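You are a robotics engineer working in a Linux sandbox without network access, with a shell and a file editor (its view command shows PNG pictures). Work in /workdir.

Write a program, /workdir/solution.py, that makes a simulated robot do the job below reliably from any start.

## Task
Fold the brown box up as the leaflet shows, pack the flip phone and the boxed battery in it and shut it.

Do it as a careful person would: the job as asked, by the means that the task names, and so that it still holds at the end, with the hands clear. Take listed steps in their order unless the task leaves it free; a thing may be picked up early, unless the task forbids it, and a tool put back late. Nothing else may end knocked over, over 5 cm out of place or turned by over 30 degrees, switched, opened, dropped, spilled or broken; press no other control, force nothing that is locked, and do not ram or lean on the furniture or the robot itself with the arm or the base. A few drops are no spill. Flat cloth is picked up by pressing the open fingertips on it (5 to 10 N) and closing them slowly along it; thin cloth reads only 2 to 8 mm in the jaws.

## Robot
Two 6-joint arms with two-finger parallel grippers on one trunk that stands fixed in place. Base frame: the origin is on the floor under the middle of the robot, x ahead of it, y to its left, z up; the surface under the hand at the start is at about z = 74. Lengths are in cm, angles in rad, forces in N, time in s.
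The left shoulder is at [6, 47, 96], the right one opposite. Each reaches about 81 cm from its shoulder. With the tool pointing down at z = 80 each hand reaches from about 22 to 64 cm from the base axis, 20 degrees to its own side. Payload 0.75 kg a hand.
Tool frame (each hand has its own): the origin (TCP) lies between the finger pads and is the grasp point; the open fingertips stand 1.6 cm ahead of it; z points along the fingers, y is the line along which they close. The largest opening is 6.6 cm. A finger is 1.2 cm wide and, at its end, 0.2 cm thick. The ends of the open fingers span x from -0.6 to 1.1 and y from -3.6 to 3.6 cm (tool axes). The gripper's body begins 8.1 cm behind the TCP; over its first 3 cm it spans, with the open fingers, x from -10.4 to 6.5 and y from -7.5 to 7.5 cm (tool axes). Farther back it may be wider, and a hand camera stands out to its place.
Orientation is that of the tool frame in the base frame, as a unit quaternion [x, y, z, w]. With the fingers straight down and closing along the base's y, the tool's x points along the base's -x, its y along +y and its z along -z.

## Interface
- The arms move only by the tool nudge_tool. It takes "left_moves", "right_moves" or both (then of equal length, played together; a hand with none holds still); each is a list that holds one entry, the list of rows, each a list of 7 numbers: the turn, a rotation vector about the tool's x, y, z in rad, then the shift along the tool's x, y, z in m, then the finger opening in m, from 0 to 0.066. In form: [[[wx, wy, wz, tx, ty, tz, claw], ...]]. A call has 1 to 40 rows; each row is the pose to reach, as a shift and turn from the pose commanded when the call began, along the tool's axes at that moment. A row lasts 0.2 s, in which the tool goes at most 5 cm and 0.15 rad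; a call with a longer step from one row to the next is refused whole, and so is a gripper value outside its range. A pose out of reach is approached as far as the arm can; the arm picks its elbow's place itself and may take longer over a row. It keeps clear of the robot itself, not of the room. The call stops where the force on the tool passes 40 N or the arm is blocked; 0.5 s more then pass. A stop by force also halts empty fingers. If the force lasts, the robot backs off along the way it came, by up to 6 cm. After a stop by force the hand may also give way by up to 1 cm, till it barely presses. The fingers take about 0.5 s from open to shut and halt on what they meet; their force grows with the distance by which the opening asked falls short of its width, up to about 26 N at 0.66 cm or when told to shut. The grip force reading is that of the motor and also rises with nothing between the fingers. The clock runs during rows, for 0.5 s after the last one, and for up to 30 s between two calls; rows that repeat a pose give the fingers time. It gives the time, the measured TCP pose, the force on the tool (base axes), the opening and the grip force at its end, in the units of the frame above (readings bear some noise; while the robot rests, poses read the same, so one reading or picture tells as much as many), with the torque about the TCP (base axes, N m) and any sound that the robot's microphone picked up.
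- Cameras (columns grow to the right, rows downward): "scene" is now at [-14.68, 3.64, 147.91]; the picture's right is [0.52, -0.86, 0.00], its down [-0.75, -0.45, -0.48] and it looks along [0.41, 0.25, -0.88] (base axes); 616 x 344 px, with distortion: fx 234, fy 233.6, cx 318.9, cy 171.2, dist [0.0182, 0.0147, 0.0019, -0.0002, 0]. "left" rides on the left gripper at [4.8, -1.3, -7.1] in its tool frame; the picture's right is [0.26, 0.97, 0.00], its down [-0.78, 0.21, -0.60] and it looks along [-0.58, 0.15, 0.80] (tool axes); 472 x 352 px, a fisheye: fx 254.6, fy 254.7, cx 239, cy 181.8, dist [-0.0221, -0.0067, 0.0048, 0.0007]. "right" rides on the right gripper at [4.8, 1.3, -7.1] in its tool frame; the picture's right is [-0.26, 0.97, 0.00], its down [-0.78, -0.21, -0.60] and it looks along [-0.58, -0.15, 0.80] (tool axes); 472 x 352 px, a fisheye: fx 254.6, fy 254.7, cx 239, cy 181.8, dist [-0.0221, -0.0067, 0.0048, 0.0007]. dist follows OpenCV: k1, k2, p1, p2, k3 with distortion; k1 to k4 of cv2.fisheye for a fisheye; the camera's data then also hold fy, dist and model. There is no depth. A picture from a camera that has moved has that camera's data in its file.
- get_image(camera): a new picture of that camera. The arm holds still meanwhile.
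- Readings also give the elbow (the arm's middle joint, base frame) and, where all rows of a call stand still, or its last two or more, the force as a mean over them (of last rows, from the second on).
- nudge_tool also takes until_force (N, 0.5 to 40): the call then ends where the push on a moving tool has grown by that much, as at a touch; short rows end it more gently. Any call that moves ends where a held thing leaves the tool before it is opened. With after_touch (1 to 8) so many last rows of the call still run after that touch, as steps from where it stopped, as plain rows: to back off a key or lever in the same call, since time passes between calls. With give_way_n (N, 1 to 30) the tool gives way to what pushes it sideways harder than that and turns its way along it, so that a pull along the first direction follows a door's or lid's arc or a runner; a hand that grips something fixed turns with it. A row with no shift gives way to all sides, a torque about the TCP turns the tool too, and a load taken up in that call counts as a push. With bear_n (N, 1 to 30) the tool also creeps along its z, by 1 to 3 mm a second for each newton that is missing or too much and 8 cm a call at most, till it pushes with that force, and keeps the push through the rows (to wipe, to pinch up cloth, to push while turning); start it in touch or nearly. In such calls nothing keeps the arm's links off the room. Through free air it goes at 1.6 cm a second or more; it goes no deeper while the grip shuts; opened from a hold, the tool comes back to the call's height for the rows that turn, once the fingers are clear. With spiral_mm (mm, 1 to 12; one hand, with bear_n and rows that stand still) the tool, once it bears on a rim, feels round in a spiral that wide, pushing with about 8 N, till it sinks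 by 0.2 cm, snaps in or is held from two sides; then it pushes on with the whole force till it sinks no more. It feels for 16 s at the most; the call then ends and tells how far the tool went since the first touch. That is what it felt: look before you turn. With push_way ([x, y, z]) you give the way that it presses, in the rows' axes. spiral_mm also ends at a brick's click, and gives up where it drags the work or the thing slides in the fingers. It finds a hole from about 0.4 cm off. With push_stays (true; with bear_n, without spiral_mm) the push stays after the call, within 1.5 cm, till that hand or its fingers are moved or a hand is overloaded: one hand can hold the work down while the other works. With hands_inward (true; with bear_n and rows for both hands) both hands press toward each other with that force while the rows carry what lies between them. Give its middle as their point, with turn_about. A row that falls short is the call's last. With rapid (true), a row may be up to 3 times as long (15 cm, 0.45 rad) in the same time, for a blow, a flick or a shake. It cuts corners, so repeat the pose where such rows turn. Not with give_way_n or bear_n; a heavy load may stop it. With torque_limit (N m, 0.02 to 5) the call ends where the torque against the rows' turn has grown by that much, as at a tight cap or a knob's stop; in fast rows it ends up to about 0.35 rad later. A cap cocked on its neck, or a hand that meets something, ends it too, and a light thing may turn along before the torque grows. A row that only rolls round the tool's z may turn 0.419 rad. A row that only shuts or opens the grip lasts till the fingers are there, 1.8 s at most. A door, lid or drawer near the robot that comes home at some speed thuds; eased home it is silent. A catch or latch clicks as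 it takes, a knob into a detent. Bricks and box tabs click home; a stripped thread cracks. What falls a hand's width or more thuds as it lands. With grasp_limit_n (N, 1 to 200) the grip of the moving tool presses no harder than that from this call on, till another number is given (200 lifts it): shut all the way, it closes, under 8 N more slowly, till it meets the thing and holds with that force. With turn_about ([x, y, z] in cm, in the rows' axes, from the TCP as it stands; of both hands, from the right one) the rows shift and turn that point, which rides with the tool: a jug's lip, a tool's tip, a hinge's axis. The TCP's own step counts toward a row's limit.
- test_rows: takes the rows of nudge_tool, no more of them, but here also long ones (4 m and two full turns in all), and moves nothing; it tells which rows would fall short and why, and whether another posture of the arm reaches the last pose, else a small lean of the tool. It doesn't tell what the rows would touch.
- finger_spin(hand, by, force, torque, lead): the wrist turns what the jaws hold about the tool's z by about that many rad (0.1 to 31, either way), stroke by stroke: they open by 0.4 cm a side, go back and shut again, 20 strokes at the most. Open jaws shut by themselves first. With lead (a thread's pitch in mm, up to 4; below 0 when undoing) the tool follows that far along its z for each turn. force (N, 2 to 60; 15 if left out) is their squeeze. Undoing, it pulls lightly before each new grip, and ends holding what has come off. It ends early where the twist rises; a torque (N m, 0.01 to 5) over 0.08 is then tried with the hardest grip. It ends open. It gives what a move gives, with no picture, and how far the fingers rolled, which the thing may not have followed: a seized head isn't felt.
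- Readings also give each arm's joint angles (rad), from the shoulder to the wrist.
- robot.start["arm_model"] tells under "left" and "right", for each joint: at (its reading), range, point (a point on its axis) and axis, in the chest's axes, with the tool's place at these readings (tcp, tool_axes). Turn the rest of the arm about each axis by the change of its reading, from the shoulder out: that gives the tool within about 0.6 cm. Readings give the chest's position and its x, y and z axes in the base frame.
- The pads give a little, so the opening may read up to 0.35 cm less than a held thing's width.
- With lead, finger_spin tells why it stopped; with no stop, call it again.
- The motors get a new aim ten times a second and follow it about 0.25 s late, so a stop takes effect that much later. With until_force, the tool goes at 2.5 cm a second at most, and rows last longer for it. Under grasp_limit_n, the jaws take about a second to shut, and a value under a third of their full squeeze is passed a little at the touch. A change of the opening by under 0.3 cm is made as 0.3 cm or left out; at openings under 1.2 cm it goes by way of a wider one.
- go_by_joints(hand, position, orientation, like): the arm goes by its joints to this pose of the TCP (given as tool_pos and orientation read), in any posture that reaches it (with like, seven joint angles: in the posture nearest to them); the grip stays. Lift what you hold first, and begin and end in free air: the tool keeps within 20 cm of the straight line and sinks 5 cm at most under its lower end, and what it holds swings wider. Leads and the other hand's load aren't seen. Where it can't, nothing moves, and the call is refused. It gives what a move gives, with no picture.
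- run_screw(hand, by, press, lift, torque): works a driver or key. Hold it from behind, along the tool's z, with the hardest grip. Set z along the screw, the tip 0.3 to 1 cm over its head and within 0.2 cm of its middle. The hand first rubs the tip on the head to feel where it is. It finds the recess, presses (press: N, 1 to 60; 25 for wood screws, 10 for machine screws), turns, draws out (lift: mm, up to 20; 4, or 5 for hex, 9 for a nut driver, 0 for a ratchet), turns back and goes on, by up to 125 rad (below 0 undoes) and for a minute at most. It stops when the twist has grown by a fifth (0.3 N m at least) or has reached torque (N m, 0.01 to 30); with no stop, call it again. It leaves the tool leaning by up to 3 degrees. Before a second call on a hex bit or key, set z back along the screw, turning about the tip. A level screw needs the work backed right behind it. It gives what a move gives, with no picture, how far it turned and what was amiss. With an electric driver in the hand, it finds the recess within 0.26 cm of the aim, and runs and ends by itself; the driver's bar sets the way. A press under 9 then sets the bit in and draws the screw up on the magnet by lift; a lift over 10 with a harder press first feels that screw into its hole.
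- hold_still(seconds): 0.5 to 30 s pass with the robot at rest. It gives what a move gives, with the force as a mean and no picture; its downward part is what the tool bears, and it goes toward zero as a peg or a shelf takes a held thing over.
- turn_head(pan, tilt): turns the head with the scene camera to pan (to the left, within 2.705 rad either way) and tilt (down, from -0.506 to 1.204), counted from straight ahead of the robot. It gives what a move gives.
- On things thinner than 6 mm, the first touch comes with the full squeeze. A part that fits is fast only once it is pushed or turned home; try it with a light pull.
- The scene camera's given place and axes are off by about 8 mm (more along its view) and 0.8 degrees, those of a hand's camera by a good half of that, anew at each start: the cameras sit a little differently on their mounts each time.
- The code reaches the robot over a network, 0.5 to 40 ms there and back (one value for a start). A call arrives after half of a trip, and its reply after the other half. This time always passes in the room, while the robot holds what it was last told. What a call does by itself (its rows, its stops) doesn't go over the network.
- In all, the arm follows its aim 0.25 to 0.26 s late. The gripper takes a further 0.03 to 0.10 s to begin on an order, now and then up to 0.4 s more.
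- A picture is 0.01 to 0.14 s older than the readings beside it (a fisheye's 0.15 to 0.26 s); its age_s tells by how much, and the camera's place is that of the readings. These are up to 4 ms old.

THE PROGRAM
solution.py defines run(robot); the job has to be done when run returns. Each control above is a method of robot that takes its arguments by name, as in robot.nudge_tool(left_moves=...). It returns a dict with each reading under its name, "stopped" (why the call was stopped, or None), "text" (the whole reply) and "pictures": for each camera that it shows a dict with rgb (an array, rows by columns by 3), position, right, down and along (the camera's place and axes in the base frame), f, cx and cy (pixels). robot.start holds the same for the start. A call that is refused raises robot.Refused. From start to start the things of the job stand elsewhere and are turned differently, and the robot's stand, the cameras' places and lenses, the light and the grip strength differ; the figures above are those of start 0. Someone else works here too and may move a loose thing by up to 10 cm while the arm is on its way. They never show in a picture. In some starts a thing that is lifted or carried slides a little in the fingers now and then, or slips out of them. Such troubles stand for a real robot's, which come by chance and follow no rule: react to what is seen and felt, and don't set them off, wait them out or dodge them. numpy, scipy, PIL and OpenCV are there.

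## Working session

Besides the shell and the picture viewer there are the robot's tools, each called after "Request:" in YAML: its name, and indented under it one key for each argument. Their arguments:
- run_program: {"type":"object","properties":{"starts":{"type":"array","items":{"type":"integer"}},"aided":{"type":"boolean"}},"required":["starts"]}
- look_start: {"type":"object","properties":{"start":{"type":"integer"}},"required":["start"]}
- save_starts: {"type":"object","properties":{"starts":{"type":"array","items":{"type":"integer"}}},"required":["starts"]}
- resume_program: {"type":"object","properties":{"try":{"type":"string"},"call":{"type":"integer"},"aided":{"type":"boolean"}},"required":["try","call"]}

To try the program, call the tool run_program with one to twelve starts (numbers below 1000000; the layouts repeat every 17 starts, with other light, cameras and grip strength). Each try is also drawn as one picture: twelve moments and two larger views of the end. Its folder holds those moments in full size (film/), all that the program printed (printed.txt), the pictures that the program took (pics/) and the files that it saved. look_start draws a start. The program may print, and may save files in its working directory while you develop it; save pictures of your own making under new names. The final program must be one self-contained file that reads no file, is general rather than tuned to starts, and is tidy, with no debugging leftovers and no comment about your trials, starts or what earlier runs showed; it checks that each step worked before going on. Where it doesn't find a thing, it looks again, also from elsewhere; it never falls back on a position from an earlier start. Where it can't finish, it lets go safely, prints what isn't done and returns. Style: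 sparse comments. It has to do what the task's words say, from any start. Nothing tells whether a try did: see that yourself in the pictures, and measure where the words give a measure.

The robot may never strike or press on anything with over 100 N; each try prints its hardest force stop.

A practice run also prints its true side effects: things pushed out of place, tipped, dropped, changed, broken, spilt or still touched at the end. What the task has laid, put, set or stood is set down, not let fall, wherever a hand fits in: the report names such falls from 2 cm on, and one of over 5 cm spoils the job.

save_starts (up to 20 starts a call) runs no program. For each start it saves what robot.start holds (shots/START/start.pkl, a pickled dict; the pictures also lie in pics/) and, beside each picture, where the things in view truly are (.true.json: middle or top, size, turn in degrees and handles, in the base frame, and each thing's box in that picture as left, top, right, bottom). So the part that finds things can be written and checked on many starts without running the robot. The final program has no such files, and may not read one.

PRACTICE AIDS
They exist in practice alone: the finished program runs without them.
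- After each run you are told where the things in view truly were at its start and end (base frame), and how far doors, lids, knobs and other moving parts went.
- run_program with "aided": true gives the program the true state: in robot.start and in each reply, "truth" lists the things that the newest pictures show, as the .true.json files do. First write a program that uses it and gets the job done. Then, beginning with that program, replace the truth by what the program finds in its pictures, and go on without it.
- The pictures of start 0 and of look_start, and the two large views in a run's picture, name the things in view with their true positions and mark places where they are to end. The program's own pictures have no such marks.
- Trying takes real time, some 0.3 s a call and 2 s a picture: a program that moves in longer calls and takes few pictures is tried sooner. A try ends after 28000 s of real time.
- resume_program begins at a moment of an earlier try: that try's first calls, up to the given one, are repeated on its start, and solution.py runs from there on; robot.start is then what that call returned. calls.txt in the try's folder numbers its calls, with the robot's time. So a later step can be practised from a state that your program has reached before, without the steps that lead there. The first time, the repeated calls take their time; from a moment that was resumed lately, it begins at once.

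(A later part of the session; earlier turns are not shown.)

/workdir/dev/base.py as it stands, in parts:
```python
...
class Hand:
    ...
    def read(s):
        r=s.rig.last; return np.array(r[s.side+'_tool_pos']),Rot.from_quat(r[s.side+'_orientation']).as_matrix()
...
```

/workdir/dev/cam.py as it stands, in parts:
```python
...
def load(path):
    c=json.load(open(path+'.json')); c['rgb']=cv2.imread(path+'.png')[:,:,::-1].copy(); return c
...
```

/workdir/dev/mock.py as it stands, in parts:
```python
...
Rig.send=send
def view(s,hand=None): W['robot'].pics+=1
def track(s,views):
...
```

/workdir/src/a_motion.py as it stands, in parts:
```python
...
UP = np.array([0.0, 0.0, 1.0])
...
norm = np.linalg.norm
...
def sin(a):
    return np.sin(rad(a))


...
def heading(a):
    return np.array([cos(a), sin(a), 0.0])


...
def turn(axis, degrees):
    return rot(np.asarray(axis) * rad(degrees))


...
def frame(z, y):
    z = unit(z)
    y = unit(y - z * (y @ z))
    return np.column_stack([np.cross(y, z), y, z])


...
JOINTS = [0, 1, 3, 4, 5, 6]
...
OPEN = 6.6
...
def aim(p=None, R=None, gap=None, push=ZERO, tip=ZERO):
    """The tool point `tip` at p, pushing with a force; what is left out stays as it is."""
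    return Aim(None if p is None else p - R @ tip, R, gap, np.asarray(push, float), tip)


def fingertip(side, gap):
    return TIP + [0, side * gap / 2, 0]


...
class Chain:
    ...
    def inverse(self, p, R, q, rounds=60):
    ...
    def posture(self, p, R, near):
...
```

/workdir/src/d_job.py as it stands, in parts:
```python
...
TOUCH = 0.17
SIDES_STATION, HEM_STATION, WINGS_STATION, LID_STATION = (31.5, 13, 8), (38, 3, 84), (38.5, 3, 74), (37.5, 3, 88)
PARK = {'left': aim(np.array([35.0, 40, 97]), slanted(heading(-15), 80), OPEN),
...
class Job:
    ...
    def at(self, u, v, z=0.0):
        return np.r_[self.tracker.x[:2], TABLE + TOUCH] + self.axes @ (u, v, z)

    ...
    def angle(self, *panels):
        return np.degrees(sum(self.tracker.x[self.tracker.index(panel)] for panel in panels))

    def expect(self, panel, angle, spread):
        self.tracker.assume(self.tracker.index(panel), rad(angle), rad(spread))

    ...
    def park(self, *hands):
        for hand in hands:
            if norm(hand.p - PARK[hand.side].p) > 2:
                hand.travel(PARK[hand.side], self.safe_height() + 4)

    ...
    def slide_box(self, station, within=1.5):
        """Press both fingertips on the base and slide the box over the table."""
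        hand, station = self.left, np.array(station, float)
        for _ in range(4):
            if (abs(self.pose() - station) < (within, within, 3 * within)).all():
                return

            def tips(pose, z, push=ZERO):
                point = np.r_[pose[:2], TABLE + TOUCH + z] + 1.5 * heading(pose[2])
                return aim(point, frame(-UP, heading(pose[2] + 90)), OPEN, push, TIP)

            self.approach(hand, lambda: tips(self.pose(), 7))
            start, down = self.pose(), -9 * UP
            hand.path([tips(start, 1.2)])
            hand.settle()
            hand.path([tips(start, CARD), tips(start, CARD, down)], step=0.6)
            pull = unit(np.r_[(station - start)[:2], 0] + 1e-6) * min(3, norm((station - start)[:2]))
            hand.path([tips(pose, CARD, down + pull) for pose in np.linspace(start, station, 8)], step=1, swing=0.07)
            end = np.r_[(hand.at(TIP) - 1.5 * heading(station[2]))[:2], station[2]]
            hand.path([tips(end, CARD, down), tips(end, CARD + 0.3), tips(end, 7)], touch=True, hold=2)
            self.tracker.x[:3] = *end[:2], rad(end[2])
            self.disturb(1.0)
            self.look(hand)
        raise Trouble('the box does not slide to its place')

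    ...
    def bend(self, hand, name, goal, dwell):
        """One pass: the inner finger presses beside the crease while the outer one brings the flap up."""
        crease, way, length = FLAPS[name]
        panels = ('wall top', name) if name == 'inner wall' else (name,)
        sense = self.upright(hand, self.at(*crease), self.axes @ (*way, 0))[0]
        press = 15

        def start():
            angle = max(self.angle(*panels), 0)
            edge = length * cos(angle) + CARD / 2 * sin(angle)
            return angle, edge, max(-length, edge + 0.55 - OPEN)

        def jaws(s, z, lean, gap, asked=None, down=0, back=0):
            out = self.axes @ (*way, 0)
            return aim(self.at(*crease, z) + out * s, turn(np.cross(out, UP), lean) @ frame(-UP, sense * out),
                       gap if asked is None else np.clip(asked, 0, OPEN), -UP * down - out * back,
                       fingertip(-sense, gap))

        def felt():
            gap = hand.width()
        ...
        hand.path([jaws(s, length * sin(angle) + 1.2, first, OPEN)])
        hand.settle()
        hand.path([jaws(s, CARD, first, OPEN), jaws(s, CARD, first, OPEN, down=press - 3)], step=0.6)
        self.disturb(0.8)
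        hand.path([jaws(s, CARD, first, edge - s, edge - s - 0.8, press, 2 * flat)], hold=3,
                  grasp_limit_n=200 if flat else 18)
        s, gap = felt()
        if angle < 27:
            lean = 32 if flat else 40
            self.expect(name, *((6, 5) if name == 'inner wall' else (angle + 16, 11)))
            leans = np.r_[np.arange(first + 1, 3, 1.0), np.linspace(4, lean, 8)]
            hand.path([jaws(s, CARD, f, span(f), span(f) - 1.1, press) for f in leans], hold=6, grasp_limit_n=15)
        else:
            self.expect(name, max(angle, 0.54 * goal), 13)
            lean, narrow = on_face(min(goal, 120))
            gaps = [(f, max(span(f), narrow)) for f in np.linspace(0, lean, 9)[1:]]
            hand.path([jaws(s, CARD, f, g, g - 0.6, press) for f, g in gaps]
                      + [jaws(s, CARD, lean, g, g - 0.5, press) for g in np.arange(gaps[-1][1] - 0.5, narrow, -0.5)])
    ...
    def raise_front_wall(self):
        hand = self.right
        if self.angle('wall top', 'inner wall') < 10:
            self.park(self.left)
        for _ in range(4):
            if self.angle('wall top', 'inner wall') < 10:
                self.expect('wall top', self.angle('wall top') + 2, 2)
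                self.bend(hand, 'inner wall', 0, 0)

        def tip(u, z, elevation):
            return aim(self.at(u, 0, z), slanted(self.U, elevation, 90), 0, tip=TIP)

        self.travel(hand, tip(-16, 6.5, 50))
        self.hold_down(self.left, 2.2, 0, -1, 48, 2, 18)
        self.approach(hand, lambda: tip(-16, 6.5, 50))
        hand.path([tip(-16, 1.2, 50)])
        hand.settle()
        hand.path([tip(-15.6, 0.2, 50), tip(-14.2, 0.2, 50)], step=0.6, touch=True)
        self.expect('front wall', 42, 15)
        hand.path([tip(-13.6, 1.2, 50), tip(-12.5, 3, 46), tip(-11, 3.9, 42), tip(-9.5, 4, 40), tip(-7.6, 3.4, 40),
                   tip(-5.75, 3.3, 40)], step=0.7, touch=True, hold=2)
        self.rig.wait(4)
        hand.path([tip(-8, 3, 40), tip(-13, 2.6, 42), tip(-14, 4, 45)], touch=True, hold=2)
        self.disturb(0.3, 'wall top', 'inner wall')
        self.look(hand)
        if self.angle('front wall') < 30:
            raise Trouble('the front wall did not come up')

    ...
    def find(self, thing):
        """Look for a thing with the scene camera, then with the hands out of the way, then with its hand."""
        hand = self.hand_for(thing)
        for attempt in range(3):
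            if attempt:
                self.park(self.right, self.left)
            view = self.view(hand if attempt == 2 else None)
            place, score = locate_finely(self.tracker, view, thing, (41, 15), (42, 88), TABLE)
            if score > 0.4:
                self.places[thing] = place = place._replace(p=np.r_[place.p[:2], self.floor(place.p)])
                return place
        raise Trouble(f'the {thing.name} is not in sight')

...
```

```bash
cd /workdir && cat dev/p2.py | cut -c1-260
```

```text
import os; REAL=os.getcwd()!='/tmp/mock'
FLAPS={'left side':((0,9.15),(0,1),4.3),'right side':((1.5,-9.15),(0,-1),4.3),'left lid wing':((16.2,8.73),(0,1),3.49),'right lid wing':((16.2,-8.73),(0,-1),3.49),'lid flap':((20.33,0),(1,0),3.5),'inner wall':((-10.3,0),(-1,0),4.39)}
CARD=.28; ZT=.17; SHUT=np.array([.25,0,1.6])
class Box:
    def __init__(s,rig,ang=None): s.rig=rig; s.ang=ang or {}; s.update(True)
    def update(s,first=False):
        if not REAL and not first: return
        T=s.rig.last['truth']
        if any(t['name']=='brown box' for t in T): s.o,s.B=true_box(T); s.o=s.o+UP*ZT
        else: log('NO BOX IN TRUTH')
        s.ang.update({t['name'][10:]:t['now'] for t in T if 'now' in t})
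    def at(s,u,v,z=0): return s.o+s.B@np.array([u,v,z],float)
    def dir(s,u,v): return s.B@np.array([u,v,0.])
    def local(s,p): return s.B.T@(p-s.o)
    def psi(s): return np.degrees(np.arctan2(s.B[1,0],s.B[0,0]))
def short(rig):
    T=rig.last['truth']; o=[]
    for t in T:
        if t['name']=='brown box': o.insert(0,'[%.1f %.1f %.2f y%.0f t%.0f]'%(*t['centre'],t['yaw']+90,t['tilt']))
        elif 'now' in t and abs(t['now'])>1: o.append(''.join(w[0] if w!='wing' else 'W' for w in t['name'][10:].split())+'=%.0f'%t['now'])
    return ' '.join(o)
def note(rig,box,tag,hand=None,tip=None):
    x=''
    if hand: x='%s g%.2f %.0fN F%s'%(box.local(hand.at(tip)),hand.width(),hand.grip(),hand.force().round())
    log('RES #%d'%rig.n,tag,x,short(rig))
def low(p,R,g): return min((p+R@np.array([.25,k*g/2,1.6]))[2] for k in(-1,1))-74
def travel(hand,a,safe=6.5):
    p,R,g=a[:3]
    if np.linalg.norm(hand.p-p)<5 and np.linalg.norm(logr(hand.R@R.T))<.5: return hand.path([a])
    up=max(0,safe-low(hand.p,hand.R,hand.g)); up1=max(0,safe-low(p,R,g))
    if up>.3: hand.go(hand.p+UP*up,hand.R,touch=True)
    q=hand.chain.solve(p+UP*up1,R,hand.q)
    if q is None: raise Unreachable(f'{hand.side} {p}')
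    n=int(np.abs(q-hand.q).max()/.1)+1; pts=[]
    for i in range(1,n+1):
        pp,RR=hand.chain.fk(hand.q+(q-hand.q)*i/n)[:2]; pts.append(aim(pp+UP*max(0,safe-low(pp,RR,g)),RR,g))
    hand.path(pts,v=4.0,w=.135)
    if up1: hand.path([a])
def fold_pass(rig,hand,box,name,sgn,goal,hold,pitch=0,press=15):
    (hu,hv),nn,Lf=FLAPS[name]; H=box.at(hu,hv); n=box.dir(*nn); a=np.cross(n,UP); R0=rot(n*d(pitch))@frame(-UP,sgn*n); th0=max(box.ang.get(name,0),0)+(box.ang['wall top'] if name=='inner wall' else 0)
    tx=.25 if not pitch else .74 if R0[2,0]<0 else -.23
    def P(s,z,phi,g,gg=None,F=0,side=0):
        return aim(H+n*s+UP*z,rot(a*d(phi))@R0,g if gg is None else min(max(gg,0),6.6),-UP*F-n*side,np.array([tx,-sgn*g/2,1.6]))
    def tips(tag):
        g=hand.width(); a,b=[hand.at(np.array([tx,k*sgn*g/2,1.6]))-H for k in(-1,1)]
        log('RES #%d %s [%.2f %.2f | %.2f %.2f] g%.2f %.0fN Fz%.0f '%(rig.n,tag,a@n,a[2],b@n,b[2],g,hand.grip(),hand.force()[2]),ang(rig,name),'slid %.2f'%((true_box(rig.last['truth'])[0]-box.o)@n)); return a@n,g
    flat=th0<9; edge=Lf*np.cos(d(th0))+.14*np.sin(d(th0)); s=max(-Lf,edge+.55-6.6); f0=-2.7 if flat else -1; z=CARD
    top=Lf*np.sin(d(th0))+1.2
    travel(hand,P(s,max(top+1.5,5.5),f0,6.6))
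    hand.path([P(s,top,f0,6.6)]); hand.settle()
    hand.path([P(s,z,f0,6.6),P(s,z,f0,6.6,F=press-3)],v=.6); tips('down')
    g=edge-s
    hand.path([P(s,z,f0,g,g-.8,press,2*flat)],hold=3,grasp_limit_n=200 if flat else 18); s,g=tips('closed')
    hf=max(0,Lf*np.sin(d(th0))-.2)
    def G(f): return -s*np.cos(d(f))+np.sqrt(max(Lf**2-(hf-s*np.sin(d(f)))**2,0))
    if th0<27:
        top=32 if flat else 40
        hand.path([P(s,z,f,G(f),G(f)-1.1,press) for f in np.r_[np.arange(f0+1,3,1.),np.linspace(4,top,8)]],hold=6,grasp_limit_n=15); s,g=tips('lifted'); phi=top
    else:
        r=min(2.6,-s*.68); pts=[]
        def tip(th):
            x,y=r*np.cos(d(th))+.14*np.sin(d(th))-s,r*np.sin(d(th))-.14*np.cos(d(th))-.14
            return np.degrees(np.arctan2(y,x)),np.hypot(x,y)
        f1,g1=tip(min(goal,120))
        for f in np.linspace(0,f1,9)[1:]:
            gg=max(G(f),g1); pts.append(P(s,z,f,gg,gg-.6,press))
        pts+=[P(s,z,f1,x,x-.5,press) for x in np.arange(gg-.5,g1,-.5)]
        hand.path(pts); tips('turned')
        for th in np.linspace(min(goal,120),goal,4):
            phi,g=tip(th); pts.append(P(s,z,phi,g,g-.35,press))
        hand.path(pts[-4:],hold=2,grasp_limit_n=200); tips('goal%d'%goal); rig.wait(hold); s,g=tips('held')
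    gs=np.linspace(g,6.6,int((6.6-g)/.6)+2)[1:]
    hand.path([P(s,z,phi,x,x,12) for x in gs]+[P(s,z,phi/2,6.6,F=10),P(s,z+.5,5,6.6),P(s,5.5,0,6.6)],touch=True); tips('off'); box.update()
def fold(rig,hand,box,name,sgn,goal,want,hold=8,**kw):
    for k in range(6):
        fold_pass(rig,hand,box,name,sgn,goal,hold,**kw)
        if not REAL: box.ang[name]=[20,40,70,want+1][k]
        if box.ang[name]>want: break
def park(hand):
    if hand.side=='right': travel(hand,aim([32,-22,90.],tilt(hd(45),80),0))
    else: travel(hand,aim([36,30,90.],tilt(hd(-45),80),0))
def move_box(rig,hand,box,way,sv=1,pitch=0):
    th=d(box.ang['left side' if sv>0 else 'right side']); loc=np.array([0,sv*(9.15+3.6*np.cos(th)),.14+3.6*np.sin(th)])
    def A(o,psi,z,g): B=rot(UP*d(psi)); return aim(o+B@loc+UP*z,rot(B[:,1]*d(pitch))@frame(-UP,sv*B[:,1]),g)
    o,psi=box.o,box.psi(); travel(hand,A(o,psi,4,3)); hand.settle(); hand.path([A(o,psi,0,3)],v=1.5)
    hand.path([A(o,psi,0,0)],hold=3,grasp_limit_n=200,touch=True); note(rig,box,'grasped',hand,NO)
    pts=[A(o,psi,.6,0)]
    for x,y,p in way:
        o1=np.array([x,y,o[2]]); pts+=[A(o+(o1-o)*f,psi+(p-psi)*f,.6,0) for f in np.linspace(0,1,6)[1:]]; o,psi=o1,p
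    hand.path(pts,v=1.2,w=.07,carry=True); note(rig,box,'moved')
    hand.path([A(o,psi,0,0),A(o,psi,0,3)],hold=2,touch=True); hand.path([A(o,psi,5,3)]); box.update(); note(rig,box,'released')
    if not REAL: box.o,box.B=o,rot(UP*d(psi))
def take(rig,hand,name,to,yaw):
    t=[x for x in rig.last['truth'] if x['name']==name][0]; log('RES',t)
def hold_down(rig,hand,box,u,v,way,el,g,F=15,roll=0):
    R=tilt(box.dir(*way),el,roll); tip=SHUT if roll else np.array([.74,0,1.6]); p=box.at(u,v,CARD)
    travel(hand,aim(p+UP*7,R,g,tip=tip)); hand.go(p+UP*1.2,R,g,tip=tip); hand.settle()
    hand.path([aim(p,R,g,tip=tip),aim(p,R,g,-UP*F,tip)],v=.6); note(rig,box,'hold',hand,tip); box.update()
def let_go(hand,up=8):
    hand.path([aim(hand.p+UP*.3,hand.R),aim(hand.p+UP*up,hand.R)],touch=True)
def ear(rig,hand,box,su,sv,pitch,goal=155,hold=4):
    side=d(box.ang['left side' if sv>0 else 'right side']); n=box.dir(0,sv); e=box.dir(su,0); sgn=sv
    H=box.at(su*5.38,sv*9.15); R=rot(np.cross(UP,e)*d(pitch))@frame(-UP,sgn*n)
    name=('left ' if sv>0 else 'right ')+('front' if su<0 else 'back')+' ear'
    def P(xy,z,g,k): return aim(H+e*xy[0]+n*(xy[1]+min(z,2.2)*np.cos(side))+UP*z,R,g,tip=np.array([.25,k*sgn*g/2,1.6]))
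    def arc(th,r,thick):
        c,s=np.cos(d(th)),np.sin(d(th)); off=.14+.5*abs(s)+thick*max(c,0)
        return np.array([r*c+off*s,-r*s+off*c])
    tipf=lambda k: np.array([.25,k*sgn*hand.width()/2,1.6])
    th0=box.ang.get(name,0); r=4.0 if su<0 else 3.2; z=1.3 if su<0 else 1.6; a=arc(th0,r,0)+[0,1.2]
    if th0<40:
        travel(hand,P(a,6.5,4.5,1)); hand.settle(); hand.path([P(a,z,4.5,1)],v=1.5); note(rig,box,name+' down',hand,tipf(1))
        for a,b in((th0,40),(40,105)):
            hand.path([P(arc(t,r,0),z,4.5,1) for t in np.linspace(a,b,7)],touch=True,hold=1); note(rig,box,'arc%d'%b,hand,tipf(1))
        hand.path([P(arc(t,r,0),z,4.5,1) for t in(80,60,35)]+[P(arc(30,r,0),6.5,4.5,1)],touch=True); box.update(); note(rig,box,'up')
        if not REAL: box.ang[name]=52
    th0=box.ang[name]; r=3.5 if su<0 else 3.2; z=2.0
    def G(t): return min(6.6,max(.5,-arc(t,r,.9)[1]+1.3))
    a=arc(th0-20,r,.9); travel(hand,P(a,6.5,.5,-1)); hand.path([P(a,z,.5,-1)],v=1.5)
    hand.path([P(arc(t,r,.9),z,G(t),-1) for t in np.linspace(th0-20,100,6)],touch=True); note(rig,box,'arc100',hand,tipf(-1))
    hand.path([P(arc(t,r,0),z,-arc(t,r,0)[1]+.14+max(0,(125-t)/15),-1) for t in np.linspace(100,goal,9)[1:]],touch=True,hold=2,grasp_limit_n=15); note(rig,box,'clamped',hand,tipf(-1))
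    rig.wait(hold)
    hand.path([P(arc(t,r,0),z,-arc(t,r,0)[1]+1.,-1) for t in np.linspace(goal,100,5)[1:]]+[P(arc(75,r,0),z+1,G(100),-1),P(arc(75,r,0),6.5,G(100),-1)],touch=True); box.update(); note(rig,box,'off')
def chain(t1,h,rho,r):
    D=lambda a: np.array([-np.cos(d(a)),np.sin(d(a))]); o=np.array([-5.65,.14])
    return o+4.33*D(t1)+.64*D(t1+h/2)+rho*D(t1+h)+.14*D(t1+h-90),o+r*D(t1)+.14*D(t1-90)
def front_wall(rig,hand,box):
    U=box.dir(1,0)
    def P(u,z,el): return aim(box.at(u,0,z),tilt(U,el,ROLL),0,tip=np.array([.25,0,1.6]))
    travel(hand,P(-16,6.5,50)); hand.path([P(-16,1.2,50)]); hand.settle(); hand.path([P(-15.6,.2,50),P(-14.2,.2,50)],v=.6,touch=True); note(rig,box,'under',hand,SHUT)
    hand.path([P(-13.6,1.2,50),P(-12.5,3,46),P(-11,3.9,42),P(-9.5,4,40)],v=.8,touch=True); note(rig,box,'half',hand,SHUT)
    hand.path([P(-7.6,3.4,40),P(-5.75,3.3,40)],v=.7,touch=True,hold=2); note(rig,box,'up',hand,SHUT); rig.wait(4)
    hand.path([P(-8,3,40),P(-13,2.6,42),P(-14,4,45)],touch=True); box.update(); note(rig,box,'back',hand,SHUT)
ROLL=90
def roll_over(rig,hand,box):
    U=box.dir(1,0); k=np.sign(tilt(U,45,ROLL)[:,1]@U); rho=3.0
    def P(I,phi,g,gg=None,F=(0,0)): return aim(box.at(I[0],0,I[1]),tilt(U,90-phi,ROLL),g if gg is None else gg,U*F[0]-UP*F[1],np.array([.25,k*g/2,1.6]))
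    def both(h,phi,less,F):
        I=chain(88,h,rho,3)[0]; g=(I[0]+5.9)/np.cos(d(phi)); return P(I,phi,g,max(g-less,0),F)
    tipf=lambda: np.array([.25,k*hand.width()/2,1.6])
    t1=box.ang['front wall']; h=box.ang['wall top']+box.ang['inner wall']; I=chain(t1,h,rho,3)[0]
    hand.path([P(I+[-2.5,-.3],48,4),P(I+[0,-.3],48,4)],touch=True); note(rig,box,'at %s'%I,hand,tipf())
    for a,b,g,F in((68,22,4,(2,0)),(78,32,5,(3,1)),(84,45,6,(3,2.5)),(86,60,6.2,(2.5,3.5))):
        I=chain(a,b,rho,3)[0]; hand.path([P(I,48,g,F=F)],v=.7,touch=True); note(rig,box,'h%d %s'%(b,I),hand,tipf())
    hand.path([P(chain(86,80,rho,3)[0],38,5.6,F=(1.5,5)),both(100,27,0,(0,6))],v=.6,touch=True,grasp_limit_n=200); note(rig,box,'h100',hand,tipf())
    Lh=rig.L; Lh.path([aim(Lh.p+UP*.4,Lh.R),aim(Lh.p+U*3+UP*3.5,Lh.R),aim(Lh.p+U*10+UP*8,Lh.R)],touch=True); note(rig,box,'left off',hand,tipf()); rig.mark('h100',ang=box.ang,o=box.o,B=box.B)
    tuck(rig,hand,box)
def tuck(rig,hand,box):
    U=box.dir(1,0); k=np.sign(tilt(U,45,ROLL)[:,1]@U); tipf=lambda: np.array([.25,k*hand.width()/2,1.6])
    def Q(g,phi,z,F,gg=None): return aim(box.at(-5.7+g*np.cos(d(phi)),0,z),tilt(U,90-phi,ROLL),g if gg is None else gg,-UP*F,np.array([.25,k*g/2,1.6]))
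    for a in((3,32,4.9,4),(1.9,35,5.05,5),(1.8,33,4.5,10),(1.65,22,3.9,10),(1.5,8,3.0,9),(1.45,0,2.0,9),(1.4,-2,1.4,9),(.92,-2,1.0,10,0)):
        hand.path([Q(*a)],v=.4,hold=1); note(rig,box,str(a),hand,tipf())
    rig.wait(2); hand.path([Q(.92,-2,1,26,0)],hold=3); note(rig,box,'push',hand,tipf())
    hand.path([Q(.92,-2,1.2,0,0),Q(.92,-2,1.2,0,2.5)],touch=True,hold=2); note(rig,box,'open',hand,tipf())
    if box.ang and ang(rig,'inner wall')+ang(rig,'wall top')>170: hand.go(hand.p+UP*5,hand.R,touch=True); box.update(); note(rig,box,'off')
def thing(rig,name):
    t=[x for x in rig.last['truth'] if x['name']==name][0]; return np.array(t['centre']),t['yaw'],t
def pick_place(rig,hand,p,R,p1,R1,lift):
    travel(hand,aim(p+UP*6,R,6.6)); hand.go(p+UP*3,R,6.6); hand.settle(); hand.go(p,R,6.6,v=1.5); hand.go(p,R,0,hold=3,grasp_limit_n=15,touch=True)
    log('RES grasp',hand.width(),hand.grip())
    hand.path([aim(p+UP*lift,R,0),aim(p1+UP*lift,R1,0)],v=1.5,carry=True); hand.settle(); hand.go(p1,R1,0,v=.8,touch=True,carry=True); hand.go(p1,R1,6.6,hold=2,touch=True); hand.go(p1+UP*7,R1,6.6)

def hold_hem(rig,hand,box,F=(6,20)):
    U=box.dir(1,0); R=tilt(U,50,ROLL); p=box.at(-5.15,0,4.55)
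    travel(hand,aim(p+UP*2,R,0,tip=SHUT)); hand.settle()
    hand.path([aim(p,R,0,tip=SHUT),aim(p,R,0,-UP*F[1]*.6,SHUT),aim(p,R,0,U*F[0]-UP*F[1],SHUT)],v=.6); note(rig,box,'hem',hand,SHUT)
def raise_lid(rig,hand,box,top=62):
    U=box.dir(1,0); V=box.dir(0,1); th=d(box.ang['right lid wing']); loc=np.array([10.4,-8.73-2.8*np.cos(th)+.1,2.8*np.sin(th)])
    def A(a,g,z=0):
        T=rot(-V*d(a)); return aim(box.at(5.65,0,.14+z)+T@box.B@loc,rot(-V*d(a*.35))@rot(-U*(th-d(88)))@frame(-UP,V),g)
    travel(hand,A(0,3,4)); hand.settle(); hand.path([A(0,3)],v=1.5); hand.path([A(0,0)],hold=3,grasp_limit_n=200,touch=True); note(rig,box,'wing held',hand,NO)
    hand.path([A(a,0) for a in np.linspace(0,top,9)[1:]],touch=True,carry=True); note(rig,box,'lifted',hand,NO); rig.wait(4)
    hand.path([A(a,0) for a in np.linspace(top,28,5)[1:]]+[A(28,3)],touch=True,hold=2,carry=True); hand.path([A(28,3,5)],touch=True); box.update(); note(rig,box,'let go')
def lid_point(t1,t2,r):
    D=lambda a: np.array([np.cos(d(a)),np.sin(d(a))])
    return np.array([5.65,.14])+4.34*D(t1)+r*D(t1+t2)+.14*D(t1+t2-90)
def shut_lid(rig,hand,box,other):
    U=box.dir(1,0); roll=LROLL; k=np.sign(tilt(-U,45,roll)[2,1]); tipf=lambda: np.array([.25,k*hand.width()/2,1.6])
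    def P(I,el,g,F=(0,0)): return aim(box.at(I[0],0,I[1]),tilt(-U,el,roll),g,-U*F[0]-UP*F[1],np.array([.25,k*g/2,1.6]))
    I=lid_point(box.ang['back wall'],box.ang['lid'],10.34)
    travel(hand,P(I+[4,1],40,0)); hand.path([P([I[0]+3,max(2.3,I[1]-3.3)],40,0),P([I[0]-1.6,max(2.3,I[1]-3.3)],40,0)],v=1.5); note(rig,box,'under',hand,tipf())
    for pts in([(27,3,8.5,38,0),(38,6,8.3,36,0),(55,10,8,35,0)],[(68,18,7.5,35,2),(80,25,6.5,35,3),(90,27,6,38,5)],[(90,40,5.7,43,6.6),(89,55,5.5,50,6.6)]):
        hand.path([P(lid_point(*x[:3]),x[3],x[4],(2,0)) for x in pts],v=1,hold=1); note(rig,box,str(pts[-1]),hand,tipf())
    other.path([aim(other.p+UP*.3,other.R),aim(other.p+UP*1-U*5,other.R),aim(other.p+UP*7-U*5,other.R)],touch=True); note(rig,box,'holder off')
    hand.path([P(lid_point(87,64,5.5),52,6.6,(0,3))],v=.6,hold=1); note(rig,box,'ready',hand,tipf()); box.update(); rig.mark('half',ang=box.ang)
    tuck_flap(rig,hand,box,other)
LROLL=-90
def tuck_flap(rig,hand,box,other):
    U=box.dir(1,0); roll=LROLL; k=np.sign(tilt(-U,45,roll)[2,1]); tipf=lambda: np.array([.25,k*hand.width()/2,1.6])
    def P(I,el,g,F=(0,0)): return aim(box.at(I[0],0,I[1]),tilt(-U,el,roll),g,-U*F[0]-UP*F[1],np.array([.25,k*g/2,1.6]))
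    def Q(t1,t2,t3,off,F):
        D=lambda a: np.array([np.cos(d(a)),np.sin(d(a))]); I=np.array([5.65,.14])+4.34*D(t1)+10.34*D(t1+t2)+2.4*D(t1+t2+t3)+(.35+off)*D(t1+t2+t3-90)
        return aim(box.at(I[0],0,I[1]),tilt(U,50,ROLL),0,U*F[0]-UP*F[1],SHUT)
    r=box.ang['lid flap']; b,l=(box.ang['back wall'],box.ang['lid']) if REAL else (87,64)
    other.path([Q(b,l,r,1.5,(0,0))]); other.settle(); other.path([Q(b,l,r,0,(0,0))],v=.5,touch=True); note(rig,box,'on flap',other,SHUT)
    for a,F,G in(((86,67,85),(3,2),2),((84,70,108),(8,3),7),((84,76,104),(8,3),7),((85,82,97),(7,3),6)):
        rig.drive({other:[Q(*a,0,F)],hand:[P(lid_point(a[0],a[1]-1,5.5),52+(a[1]-64)*.8,6.6-max(0,a[1]-64)*.02,(G,1))]},v=.4,hold=1); note(rig,box,str(a),other,SHUT)
    rig.drive({other:[aim(other.p-U*1.5+UP*.5,other.R),aim(other.p-U*3+UP*2,other.R)],hand:[P(lid_point(87,82,5.5),66,6.3,(0,5))]},v=.6,touch=True); note(rig,box,'other off',hand,tipf())
    for F in(8,15,22):
        hand.path([P(lid_point(88,92,5.6),75,6.4,(0,F))],v=.4,hold=1); note(rig,box,'home %d'%F,hand,tipf())
    rig.wait(10); rig.mark('down',ang=box.ang)
    for z in(0,1,5):
        hand.path([P(lid_point(88,92,5.6)+[.3*z,z],75,6.6)],v=.5,hold=2,touch=True); note(rig,box,'up %d'%z,hand,tipf())
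    rig.wait(15); note(rig,box,'end'); rig.pic('scene')
def pack(rig,hand,box,name,v,slide):
    p,yaw,t=thing(rig,name); log('RES',t); h=t['size'][2]; p=np.array([p[0],p[1],74+.45+1.6])
    y=hd(yaw) if name=='boxed battery' else hd(yaw+90); y1=box.dir(0,1) if name=='boxed battery' else box.dir(1,0); w=4.2 if name=='boxed battery' else 5.1
    p1=box.at(.2,v,CARD+.3+1.6); best=None
    for a in(1,-1):
        for b,lean in[(b,l) for b in(1,-1) for l in(0,12,-12,24,-24)]:
            T=rot(np.array([0,d(lean),0])); R,R1=frame(-UP,a*y)@T,frame(-UP,b*y1)@T
            if max(np.linalg.norm(x-r[:,2]*20+UP*z-hand.chain.pt[1]) for x,r in((p,R),(p1,R1)) for z in(0,14))>58: continue
            q=hand.chain.solve(p,R,hand.q); q1=hand.chain.solve(p1,R1,hand.q)
            if q is None or q1 is None or np.linalg.norm(logr(R.T@R1))>2.2: continue
            c=abs(q[5])+abs(q1[5])+abs(lean)/6
            if best is None or c<best[0]: best=c,R,R1
    c,R,R1=best; p=p-R@SHUT-UP*1.6; p1=p1-R1@SHUT-UP*1.6
    travel(hand,aim(p+UP*6,R,6.6)); hand.go(p+UP*2.5,R,6.6); hand.settle(); hand.go(p,R,6.6,v=1.5); hand.go(p,R,0,hold=3,grasp_limit_n=15,touch=True)
    log('RES grasp',hand.width(),hand.grip()); top=np.r_[p1[:2],74+1.6+7]
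    hand.path([aim(p+UP*14,R,0),aim(top+UP*7.5,R1,0),aim(top,R1,0)],v=1.5,carry=True); hand.settle(); hand.go(p1+UP*.7,R1,0,v=.8,carry=True); hand.settle(); note(rig,box,'low',hand,SHUT)
    p1=p1+box.dir(0,slide); hand.path([aim(p1+UP*.4,R1,0),aim(p1-UP*.1,R1,0)],v=.5,touch=True,carry=True); hand.go(p1,R1,w+.8,hold=2,touch=True); note(rig,box,'set',hand,SHUT); hand.go(p1+UP*13,R1,w+.8,touch=True)
    p,yaw,t=thing(rig,name); log('RES placed',box.local(p),yaw-box.psi(),t.get('tilt'))
```

```bash
cd /workdir && grep -n "inner wall'" dev/e*.py | cut -c1-260; grep -n "fold(\|fold_pass(" dev/e*.py | cut -c1-260; cat > /tmp/t1.py <<'EOF'
import sys; sys.argv=['x']
exec(open('/workdir/dev/mock.py').read())
S=pickle.load(open('/workdir/shots/2/start.pkl','rb')); ch=Chain(S,'right'); print(np.degrees(ch.range))
U=heading(84); V=heading(174); o=np.array([38,3,74.4])
for sense in 1,-1:
  for pitch in 0,10,-10,20:
    out=-U; q=np.array(S['right_joint angles'])[JOINTS]; res=[]
    for lean in 0,10,20,32,40:
        R=turn(out,pitch)@turn(np.cross(out,UP),lean)@frame(-UP,sense*out); p=o-U*10.3+out*-1.6-R@fingertip(-sense,6)
        q=ch.posture(p,R,q) if lean==0 else ch.inverse(p,R,q)[0]
        res.append(np.degrees(q).round())
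    print(sense,pitch,frame(-UP,sense*out)[:,0],*res)
EOF
python3 /tmp/t1.py
```

```text
dev/e17.py:10:        if box.ang and ang(rig,'inner wall')+ang(rig,'wall top')>170: hand.go(hand.p+UP*5,hand.R,touch=True); box.update(); note(rig,box,'off')
dev/e18.py:8:            hand.go(p,R,6.6,-UP*F,SHUT,hold=2); note(rig,box,'F%d'%F,hand,SHUT); log('RES',[t['now'] for t in rig.last['truth'] if t['name'][10:] in('wall top','inner wall','front wall')])
dev/e19.py:3:    log('RES   ',[(k,T[k]['now']) for k in('front wall','wall top','inner wall','left side','right side','left front ear','right front ear') if k in T])
dev/e20.py:3:    try: a,b,c=[T[k]['now'] for k in('front wall','wall top','inner wall')]
dev/e13.py:5:        fold(rig,L,box,'left side',1,142,80); rig.mark('side1')
dev/e13.py:7:            for t in (20,50,70): box.ang['left side']=t; fold_pass(rig,L,box,'left side',1,142,8)
dev/e14.py:7:        fold(rig,L,box,'right side',1,142,80); note(rig,box,'side2'); rig.mark('side2',ang=box.ang)
dev/e21.py:5:        fold(rig,L,box,'right lid wing',1,160,90,hold=6); rig.mark('wing1',ang=box.ang)
dev/e21.py:6:        fold(rig,L,box,'left lid wing',1,160,90,hold=6); rig.mark('wing2',ang=box.ang)
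dev/e21.py:7:        fold(rig,L,box,'lid flap',1,150,84,hold=6); rig.mark('flap',ang=box.ang)
dev/e23.py:4:        fold(rig,L,box,'lid flap',1,112,53,hold=3); rig.mark('flap',ang=box.ang)
[[-175.  175.]
 [-104.   70.]
 [   2.  178.]
 [-175.  175.]
 [-105.  126.]
 [-175.  175.]]
1 0 [ 1.  -0.1  0. ] [  52.   43.   83.   -0.   54. -123.] [  54.   49.   72.   -5.   68. -118.] [  56.   56.   58.   -9.   84. -116.] [  58.   68.   34.  -14.  106. -117.] [  59.   68.    4.  -23.  124. -126.]
1 10 [ 1.  -0.1  0. ] [  55.   41.   89.  -12.   46. -110.] [  57.   46.   78.  -15.   61. -108.] [  59.   53.   66.  -17.   77. -107.] [  61.   64.   45.  -20.   98. -108.] [  62.   68.   24.  -24.  114. -112.]
1 -10 [ 1.  -0.1  0. ] [  48.   47.   76.    9.   63. -131.] [  50.   53.   64.    3.   77. -126.] [  52.   61.   49.   -2.   93. -123.] [  55.   68.   15.   -9.  118. -124.] [  56.   68.   21.  -12.  120. -124.]
1 20 [ 1.  -0.1  0. ] [ 59.  40.  94. -28.  41. -94.] [ 61.  45.  83. -27.  57. -95.] [ 63.  51.  71. -26.  73. -97.] [ 64.  62.  52. -27.  93. -99.] [  64.   68.   33.  -29.  108. -103.]
-1 0 [-1.   0.1  0. ] [51. 44. 82.  0. 54. 57.] [53. 49. 71. -5. 69. 62.] [55. 56. 57. -9. 84. 64.] [ 57.  68.  32. -14. 107.  63.] [ 58.  68.   4. -22. 124.  55.]
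-1 10 [-1.   0.1  0. ] [ 55.  41.  88. -12.  46.  69.] [ 57.  46.  78. -15.  62.  72.] [ 59.  53.  65. -17.  78.  72.] [ 60.  65.  43. -21.  98.  71.] [ 61.  68.  21. -24. 115.  67.]
-1 -10 [-1.   0.1  0. ] [48. 48. 75.  9. 64. 49.] [50. 54. 63.  3. 78. 54.] [52. 62. 47. -2. 94. 57.] [ 54.  68.  16.  -9. 119.  56.] [ 56.  68.  21. -13. 119.  56.]
-1 20 [-1.   0.1  0. ] [ 59.  40.  93. -28.  42.  85.] [ 61.  45.  83. -27.  57.  84.] [ 62.  51.  70. -26.  73.  83.] [ 63.  62.  51. -27.  93.  80.] [ 64.  68.  32. -29. 108.  76.]
```

```bash
cd /workdir && ls runs/022*; tail -30 runs/022*/solution.py 2>/dev/null | cut -c1-250; cat dev/e16.py dev/e15.py | cut -c1-250; grep RES runs/022*/out.txt | cut -c1-200 | head -60
```

```text
calls.txt
film
film.png
log.pkl
marks.pkl
out.txt
printed.txt
solution.py
trace.pkl
    tipf=lambda: np.array([.25,k*hand.width()/2,1.6])
    t1=box.ang['front wall']; h=box.ang['wall top']+box.ang['inner wall']; I=chain(t1,h,3,3)[0]
    hand.path([P(I+[-2.5,0],48,2),P(I,48,2)],touch=True)
    hand.path([P(chain(a,b,3,3)[0],48,g) for a,b,g in((55,40,3),(58,60,4),(58,80,5),(58,95,5))],v=.8,touch=True); note(rig,box,'curled',hand,tipf())
    hand.path([both(60,100,3,3),both(75,102,3,3),both(90,105,3,3)],v=.6,touch=True,grasp_limit_n=200); note(rig,box,'wall up',hand,tipf())
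    let_go(rig.L,3); rig.L.go(rig.L.p+U*9+UP*4,rig.L.R); note(rig,box,'left off',hand,tipf())
    def low_(h,phi,less):
        I=chain(90,h,3,3)[0]; g=(I[0]+5.79)/np.cos(d(phi)); return P(I,phi,g,max(g-less,0))
    hand.path([low_(120,14,0),low_(135,4,.1),low_(150,0,.2)],v=.5,touch=True); note(rig,box,'h150',hand,tipf())
    hand.path([low_(165,-2,.3),low_(180,-3,.9)],v=.5,touch=True,hold=5); note(rig,box,'h180',hand,tipf())
    rig.wait(2); a=low_(180,-3,0); hand.path([(a[0],a[1],3,*a[3:])],touch=True,hold=2); note(rig,box,'open',hand,tipf())
    hand.go(hand.p+UP*5,hand.R,touch=True); box.update(); note(rig,box,'off')
def thing(rig,name):
    t=[x for x in rig.last['truth'] if x['name']==name][0]; return np.array(t['centre']),t['yaw'],t
def pick_place(rig,hand,p,R,p1,R1,lift):
    travel(hand,aim(p+UP*6,R,6.6)); hand.go(p+UP*3,R,6.6); hand.settle(); hand.go(p,R,6.6,v=1.5); hand.go(p,R,0,hold=3,grasp_limit_n=15,touch=True)
    log('RES grasp',hand.width(),hand.grip())
    hand.path([aim(p+UP*lift,R,0),aim(p1+UP*lift,R1,0)],v=1.5,carry=True); hand.settle(); hand.go(p1,R1,0,v=.8,touch=True,carry=True); hand.go(p1,R1,6.6,hold=2,touch=True); hand.go(p1+UP*7,R1,6.6)
def run(robot):
    rig,L,Rr,ex=revive(robot); box=Box(rig,ex['ang'])
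    try:
        for k in range(3):
            fold_pass(rig,Rr,box,'inner wall',-1,0,0); note(rig,box,'hem')
            if not REAL or box.ang['wall top']+box.ang['inner wall']>8: break
        travel(Rr,aim(box.at(-16,0,7),tilt(box.dir(1,0),50,ROLL),0,tip=SHUT))
        hold_down(rig,L,box,2.2,0,(-1,0),48,2.0,18); rig.mark('hold3',ang=box.ang)
        front_wall(rig,Rr,box); rig.mark('front',ang=box.ang)
        if not REAL: box.ang.update({'front wall':50,'wall top':10,'inner wall':10})
        roll_over(rig,Rr,box); rig.mark('rolled',ang=box.ang)
    finally: rig.dump()
def run(robot):
    rig,L,Rr,ex=revive(robot); box=Box(rig,ex['ang'])
    try:
        roll_over(rig,Rr,box); rig.mark('rolled',ang=box.ang)
    finally: rig.dump()
def run(robot):
    rig,L,Rr,ex=revive(robot); box=Box(rig,ex['ang'])
    try:
        ear(rig,Rr,box,-1,1,18); ear(rig,Rr,box,-1,-1,20); rig.mark('ears1',ang=box.ang)
        let_go(L); hold_down(rig,Rr,box,-8.5,0,(1,0),50,6.6)
        ear(rig,L,box,1,1,12); ear(rig,L,box,1,-1,16); let_go(Rr); park(L); rig.mark('ears2',ang=box.ang)
    finally: rig.dump()
RES #165 down [-1.43 0.09 | 5.05 -0.19] g6.49 0N Fz18  0.1 slid 0.00
RES #166 closed [-0.97 0.03 | 4.53 -0.16] g5.51 13N Fz20  0.1 slid 0.20
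RES #167 lifted [-0.89 0.24 | 3.28 2.53] g4.76 10N Fz25  22.4 slid -0.12
RES #168 off [-0.83 4.97 | 5.77 5.03] g6.60 0N Fz-2  5.4 slid -0.31
RES #168 hem  [38.1 3.5 74.20 y85 t0] iw=5 rfe=89 lfe=89 ls=83 rs=81 rbe=92
RES #173 down [-1.62 0.17 | 4.80 -0.16] g6.43 0N Fz13  5.4 slid 0.00
RES #174 closed [-0.88 0.06 | 4.59 -0.13] g5.47 14N Fz20  5.9 slid 0.31
RES #175 lifted [-0.58 0.23 | 3.39 2.34] g4.49 10N Fz22  28.2 slid -0.11
RES #176 off [-0.60 5.14 | 6.00 5.18] g6.60 0N Fz-3  8.9 slid -0.17
RES #176 hem  [37.8 3.7 74.20 y85 t0] iw=9 rfe=89 lfe=89 rs=81 ls=83 rbe=91
RES #183 hold [2.21 0.01 0.4 ] g1.94 0N F[-2. -4. 26.] [37.8 3.7 74.10 y85 t0] lbe=90 rbe=91 iw=9 ls=83 rs=81 lfe=89 rfe=89
RES #186 under [-14.44  -0.     0.11] g0.00 26N F[-6. -7.  4.] [37.8 3.7 74.10 y85 t0] iw=9 lbe=90 rbe=91 ls=83 rs=81 lfe=89 rfe=89
RES #187 half [-10.22  -0.59   3.76] g0.00 26N F[-4. -8.  5.] [37.9 3.9 74.10 y85 t0] iw=26 wt=8 fw=32 lbe=90 rbe=91 rfe=89 ls=83 rs=81 lfe=89
RES #188 up [-5.65 -0.62  4.1 ] g0.00 26N F[-6. -9. 10.] [37.9 4.0 74.10 y86 t0] iw=16 fw=86 rfe=89 lbe=90 rbe=91 lfe=89 ls=83 rs=81
RES #190 back [-14.25   0.52   3.87] g0.00 26N F[ 4.  3. -5.] [37.9 4.0 74.10 y86 t0] iw=16 lbe=90 rbe=91 fw=48 ls=83 rs=81 lfe=89 rfe=89
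RES #192 curled [-5.41 -0.35  5.87] g4.96 0N F[-5. -7.  5.] [37.9 4.0 74.10 y86 t0] wt=2 iw=18 fw=89 lbe=90 rfe=89 rbe=91 lfe=89 ls=83 rs=81
RES #193 wall up [-2.46 -0.82  4.76] g3.84 0N F[ -6. -12.   6.] [38.0 4.0 74.10 y86 t0] wt=34 iw=31 fw=107 lbe=90 rbe=91 rfe=152 ls=68 lfe=152 rs=67
RES #195 left off [-2.22 -0.81  4.83] g3.88 0N F[-4. -8.  6.] [38.0 4.2 74.10 y86 t0] wt=31 iw=30 fw=108 rfe=147 lfe=147 lbe=90 rs=64 rbe=91 ls=64
RES #196 h150 [-2.28 -0.9   4.39] g2.24 2N F[-3. -3. 14.] [37.9 3.9 74.10 y86 t0] wt=41 iw=33 fw=110 rfe=155 lfe=155 rs=63 lbe=90 rbe=91 ls=63
RES #197 h180 [-3.54 -0.87  4.53] g0.00 26N F[-3. -3. 17.] [37.9 3.7 74.10 y86 t0] wt=43 iw=23 fw=110 rfe=148 lfe=148 rs=61 lbe=90 rbe=91 ls=61
RES #199 open [-2.46 -0.85  3.88] g3.06 2N F[-1. -1. 16.] [38.0 4.3 74.10 y86 t0] wt=66 fw=115 iw=20 rfe=162 rs=56 lfe=162 lbe=90 rbe=91 ls=56
RES #200 off  [37.4 6.3 74.10 y86 t0] iw=17 wt=33 fw=74 rfe=98 lfe=98 rbe=91 lbe=90 rs=66 ls=69
```

```bash
cd /workdir && python3 - <<'EOF'
import re
p='src/d_job.py'; s=open(p).read()
s=s.replace("(31.5, 13, 8), (38, 3, 84), (38.5, 3, 74), (37.5, 3, 88)","(31.5, 13, 8), (38.7, 3, 86), (38.5, 3, 74), (37.5, 3, 88)")
s=s.replace("""        press = 15

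        def start():""","""        press, pitch = 15, 14 * (name == 'inner wall')

        def start():""")
s=s.replace("""            out = self.axes @ (*way, 0)
            return aim(self.at(*crease, z) + out * s, turn(np.cross(out, UP), lean) @ frame(-UP, sense * out),
                       gap if asked is None else np.clip(asked, 0, OPEN), -UP * down - out * back,
                       fingertip(-sense, gap))
""","""            out = self.axes @ (*way, 0)
            R = turn(np.cross(out, UP), lean) @ turn(out, pitch) @ frame(-UP, sense * out)
            return aim(self.at(*crease, z + 0.5 * sin(pitch)) + out * s, R,
                       gap if asked is None else np.clip(asked, 0, OPEN), -UP * down - out * back,
                       fingertip(-sense, gap))
""")
s=s.replace("            if score > 0.4:\n                self.places[thing] = place = ","            if score > (0.4 if view.hand else 0.3):\n                self.places[thing] = place = ")
open(p,'w').write(s)
EOF
python3 dev/mock.py 2
```

```text
start 2 [34.9  9.5 12. ] (array([29.2, 36.7]), -63.0) (array([47.9, -9.3]), 267.0)Traceback (most recent call last):
  File "/workdir/dev/mock.py", line 78, in <module>
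    try: run(W['robot'])
         ~~~^^^^^^^^^^^^
  File "/workdir/src/d_job.py", line 757, in run
    job.attempt(step)
    ~~~~~~~~~~~^^^^^^
  File "/workdir/src/d_job.py", line 740, in attempt
    return step()
  File "/workdir/src/d_job.py", line 573, in clear_table
    if (corners(BATTERY, self.find(BATTERY))[:, :2] * [-1, 1] > [-48, -9.5]).any():
                         ~~~~~~~~~^^^^^^^^^
  File "/workdir/src/d_job.py", line 478, in find
    if score > (0.4 if view.hand else 0.3):
                       ^^^^^^^^^
AttributeError: 'NoneType' object has no attribute 'hand'
```

```bash
cd /workdir && sed -i "s/^def view(s,hand=None): W\['robot'\].pics+=1/def view(s,hand=None): W['robot'].pics+=1; return namedtuple('V','hand')(hand)/" dev/mock.py && python3 dev/mock.py 2
```

```text
start 2 [34.9  9.5 12. ] (array([29.2, 36.7]), -63.0) (array([47.9, -9.3]), 267.0)
  call 70 ['left'] {'q5': 3.5} fold_sides:285/fold:278/bend:257
  call 75 ['left'] {'q5': 3.4} fold_sides:285/fold:278/bend:262
  call 119 ['left'] {'hands': 1.6} fold_ears:362/fold_ear:329
  TROUBLE the right hand cannot reach [38. -7. 77.] ['fold_front:456', 'raise_front_wall:375', 'bend:257', 'path:194', 'drive:304', 'plan:274']
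  end calls 150 t 331 pics 89 cpu 7
```

```bash
cd /workdir && cat > /tmp/t1.py <<'EOF'
import sys; sys.argv=['x']
exec(open('/workdir/dev/mock.py').read())
S=pickle.load(open('/workdir/shots/2/start.pkl','rb')); ch=Chain(S,'right')
U=heading(86); o=np.array([38.7,3,74.4])
for sense in -1,:
  for pitch in 0,10,14,20,25:
    out=-U; q=np.array(S['right_joint angles'])[JOINTS]; res=[]
    for lean in 0,20,32,40:
        R=turn(np.cross(out,UP),lean)@turn(out,pitch)@frame(-UP,sense*out); p=o-U*10.3+out*-1.2-R@fingertip(-sense,5)
        q=ch.posture(p,R,q) if lean==0 else ch.inverse(p,R,q)[0]
        res.append((np.degrees(q).round(),round(norm(p-R[:,2]*20-ch.points[1]),1)))
    print(sense,pitch,*res)
print(ch.points,ch.tcp)
EOF
python3 /tmp/t1.py
```

```text
-1 0 (array([50., 45., 80.,  0., 55., 54.]), np.float64(50.1)) (array([ 55.,  58.,  54., -10.,  85.,  61.]), np.float64(56.4)) (array([ 57.,  68.,  28., -16., 108.,  60.]), np.float64(60.1)) (array([ 58.,  68.,   4., -23., 124.,  53.]), np.float64(62.5))
-1 10 (array([ 54.,  42.,  87., -12.,  47.,  65.]), np.float64(48.0)) (array([ 58.,  54.,  63., -19.,  77.,  67.]), np.float64(54.4)) (array([ 60.,  65.,  43., -23.,  96.,  63.]), np.float64(58.2)) (array([ 61.,  68.,  24., -27., 111.,  58.]), np.float64(60.6))
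-1 14 (array([ 55.,  41.,  89., -17.,  44.,  71.]), np.float64(47.2)) (array([ 59.,  52.,  67., -22.,  74.,  69.]), np.float64(53.6)) (array([ 61.,  63.,  48., -26.,  92.,  65.]), np.float64(57.4)) (array([ 62.,  68.,  31., -30., 107.,  60.]), np.float64(59.9))
-1 20 (array([ 58.,  40.,  92., -27.,  41.,  81.]), np.float64(46.1)) (array([ 61.,  51.,  71., -28.,  70.,  74.]), np.float64(52.5)) (array([ 63.,  60.,  55., -31.,  88.,  69.]), np.float64(56.3)) (array([ 64.,  68.,  40., -34., 100.,  63.]), np.float64(58.7))
-1 25 (array([ 59.,  40.,  94., -36.,  40.,  91.]), np.float64(45.4)) (array([ 63.,  50.,  74., -34.,  67.,  79.]), np.float64(51.6)) (array([ 64.,  59.,  59., -35.,  84.,  72.]), np.float64(55.3)) (array([ 65.,  66.,  47., -37.,  95.,  66.]), np.float64(57.7))
[[  6.  -47.   91.2]
 [  6.  -47.   96. ]
 [ 18.6 -28.2 116.6]
 [ 29.7 -11.6 117.1]
 [ 35.2  -3.3 117.4]
 [ 35.1  -3.5 106.9]] [34.9 -3.6 97.4]
```

```bash
cd /workdir && python3 - <<'EOF'
p='src/d_job.py'; s=open(p).read()
s=s.replace("lean = 32 if flat else 40","lean = 32 if flat or pitch else 40")
s=s.replace("""        if self.angle('wall top', 'inner wall') < 10:
            self.park(self.left)
        for _ in range(4):
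            if self.angle('wall top', 'inner wall') < 10:
                self.expect('wall top', self.angle('wall top') + 2, 2)
                self.bend""","""        for _ in range(4):
            if self.angle('wall top', 'inner wall') < 7.5:
                self.park(self.left)
                self.bend""")
s=s.replace("*((6, 5) if name == 'inner wall' else (angle + 16, 11))","*((angle + 4, 3.5) if pitch else (angle + 16, 11))")
open(p,'w').write(s)
EOF
python3 dev/mock.py 2
```

```text
start 2 [34.9  9.5 12. ] (array([29.2, 36.7]), -63.0) (array([47.9, -9.3]), 267.0)
  call 70 ['left'] {'q5': 3.5} fold_sides:285/fold:278/bend:257
  call 75 ['left'] {'q5': 3.4} fold_sides:285/fold:278/bend:262
  call 119 ['left'] {'hands': 1.6} fold_ears:362/fold_ear:329
  call 180 ['right'] {'reach': 1.4} fold_front:457/seat_hem:431
  call 182 ['right'] {'reach': 1.4} fold_front:457/seat_hem:431
  call 184 ['right'] {'reach': 1.4} fold_front:457/seat_hem:431
  call 186 ['right'] {'reach': 1.4} fold_front:457/seat_hem:431
  call 203 ['left'] {'leaflet': 1.1} fold_lid_flaps:292/fold:278/bend:246
  call 204 ['left'] {'leaflet': 0.8} fold_lid_flaps:292/fold:278/bend:248
  call 205 ['left'] {'leaflet': 1.0} fold_lid_flaps:292/fold:278/bend:250
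  call 206 ['left'] {'leaflet': 1.1, 'q5': 3.2} fold_lid_flaps:292/fold:278/bend:257
  call 207 ['left'] {'leaflet': 1.8, 'q5': 3.2} fold_lid_flaps:292/fold:278/bend:269
  call 209 ['left'] {'leaflet': 1.3} fold_lid_flaps:292/fold:278/bend:248
  call 210 ['left'] {'leaflet': 1.6} fold_lid_flaps:292/fold:278/bend:250
  call 211 ['left'] {'leaflet': 1.6, 'q5': 2.7} fold_lid_flaps:292/fold:278/bend:257
  call 212 ['left'] {'q5': 2.7} fold_lid_flaps:292/fold:278/bend:269
  call 214 ['left'] {'leaflet': 1.9} fold_lid_flaps:292/fold:278/bend:248
  call 216 ['left'] {'q5': 2.7} fold_lid_flaps:292/fold:278/bend:262
  call 217 ['left'] {'q5': 2.6} fold_lid_flaps:292/fold:278/bend:265
  call 219 ['left'] {'q5': 2.9} fold_lid_flaps:292/fold:278/bend:269
  call 297 ['left'] {'reach': 1.7} shut:712/lift_lid:646
  call 304 ['left'] {'card': 1.1} shut:713/swing_lid:670
  call 306 ['left'] {'card': 1.5} shut:713/swing_lid:676
  TROUBLE the lid does not stay shut ['shut:716']
  end calls 319 t 690 pics 162 cpu 13
```

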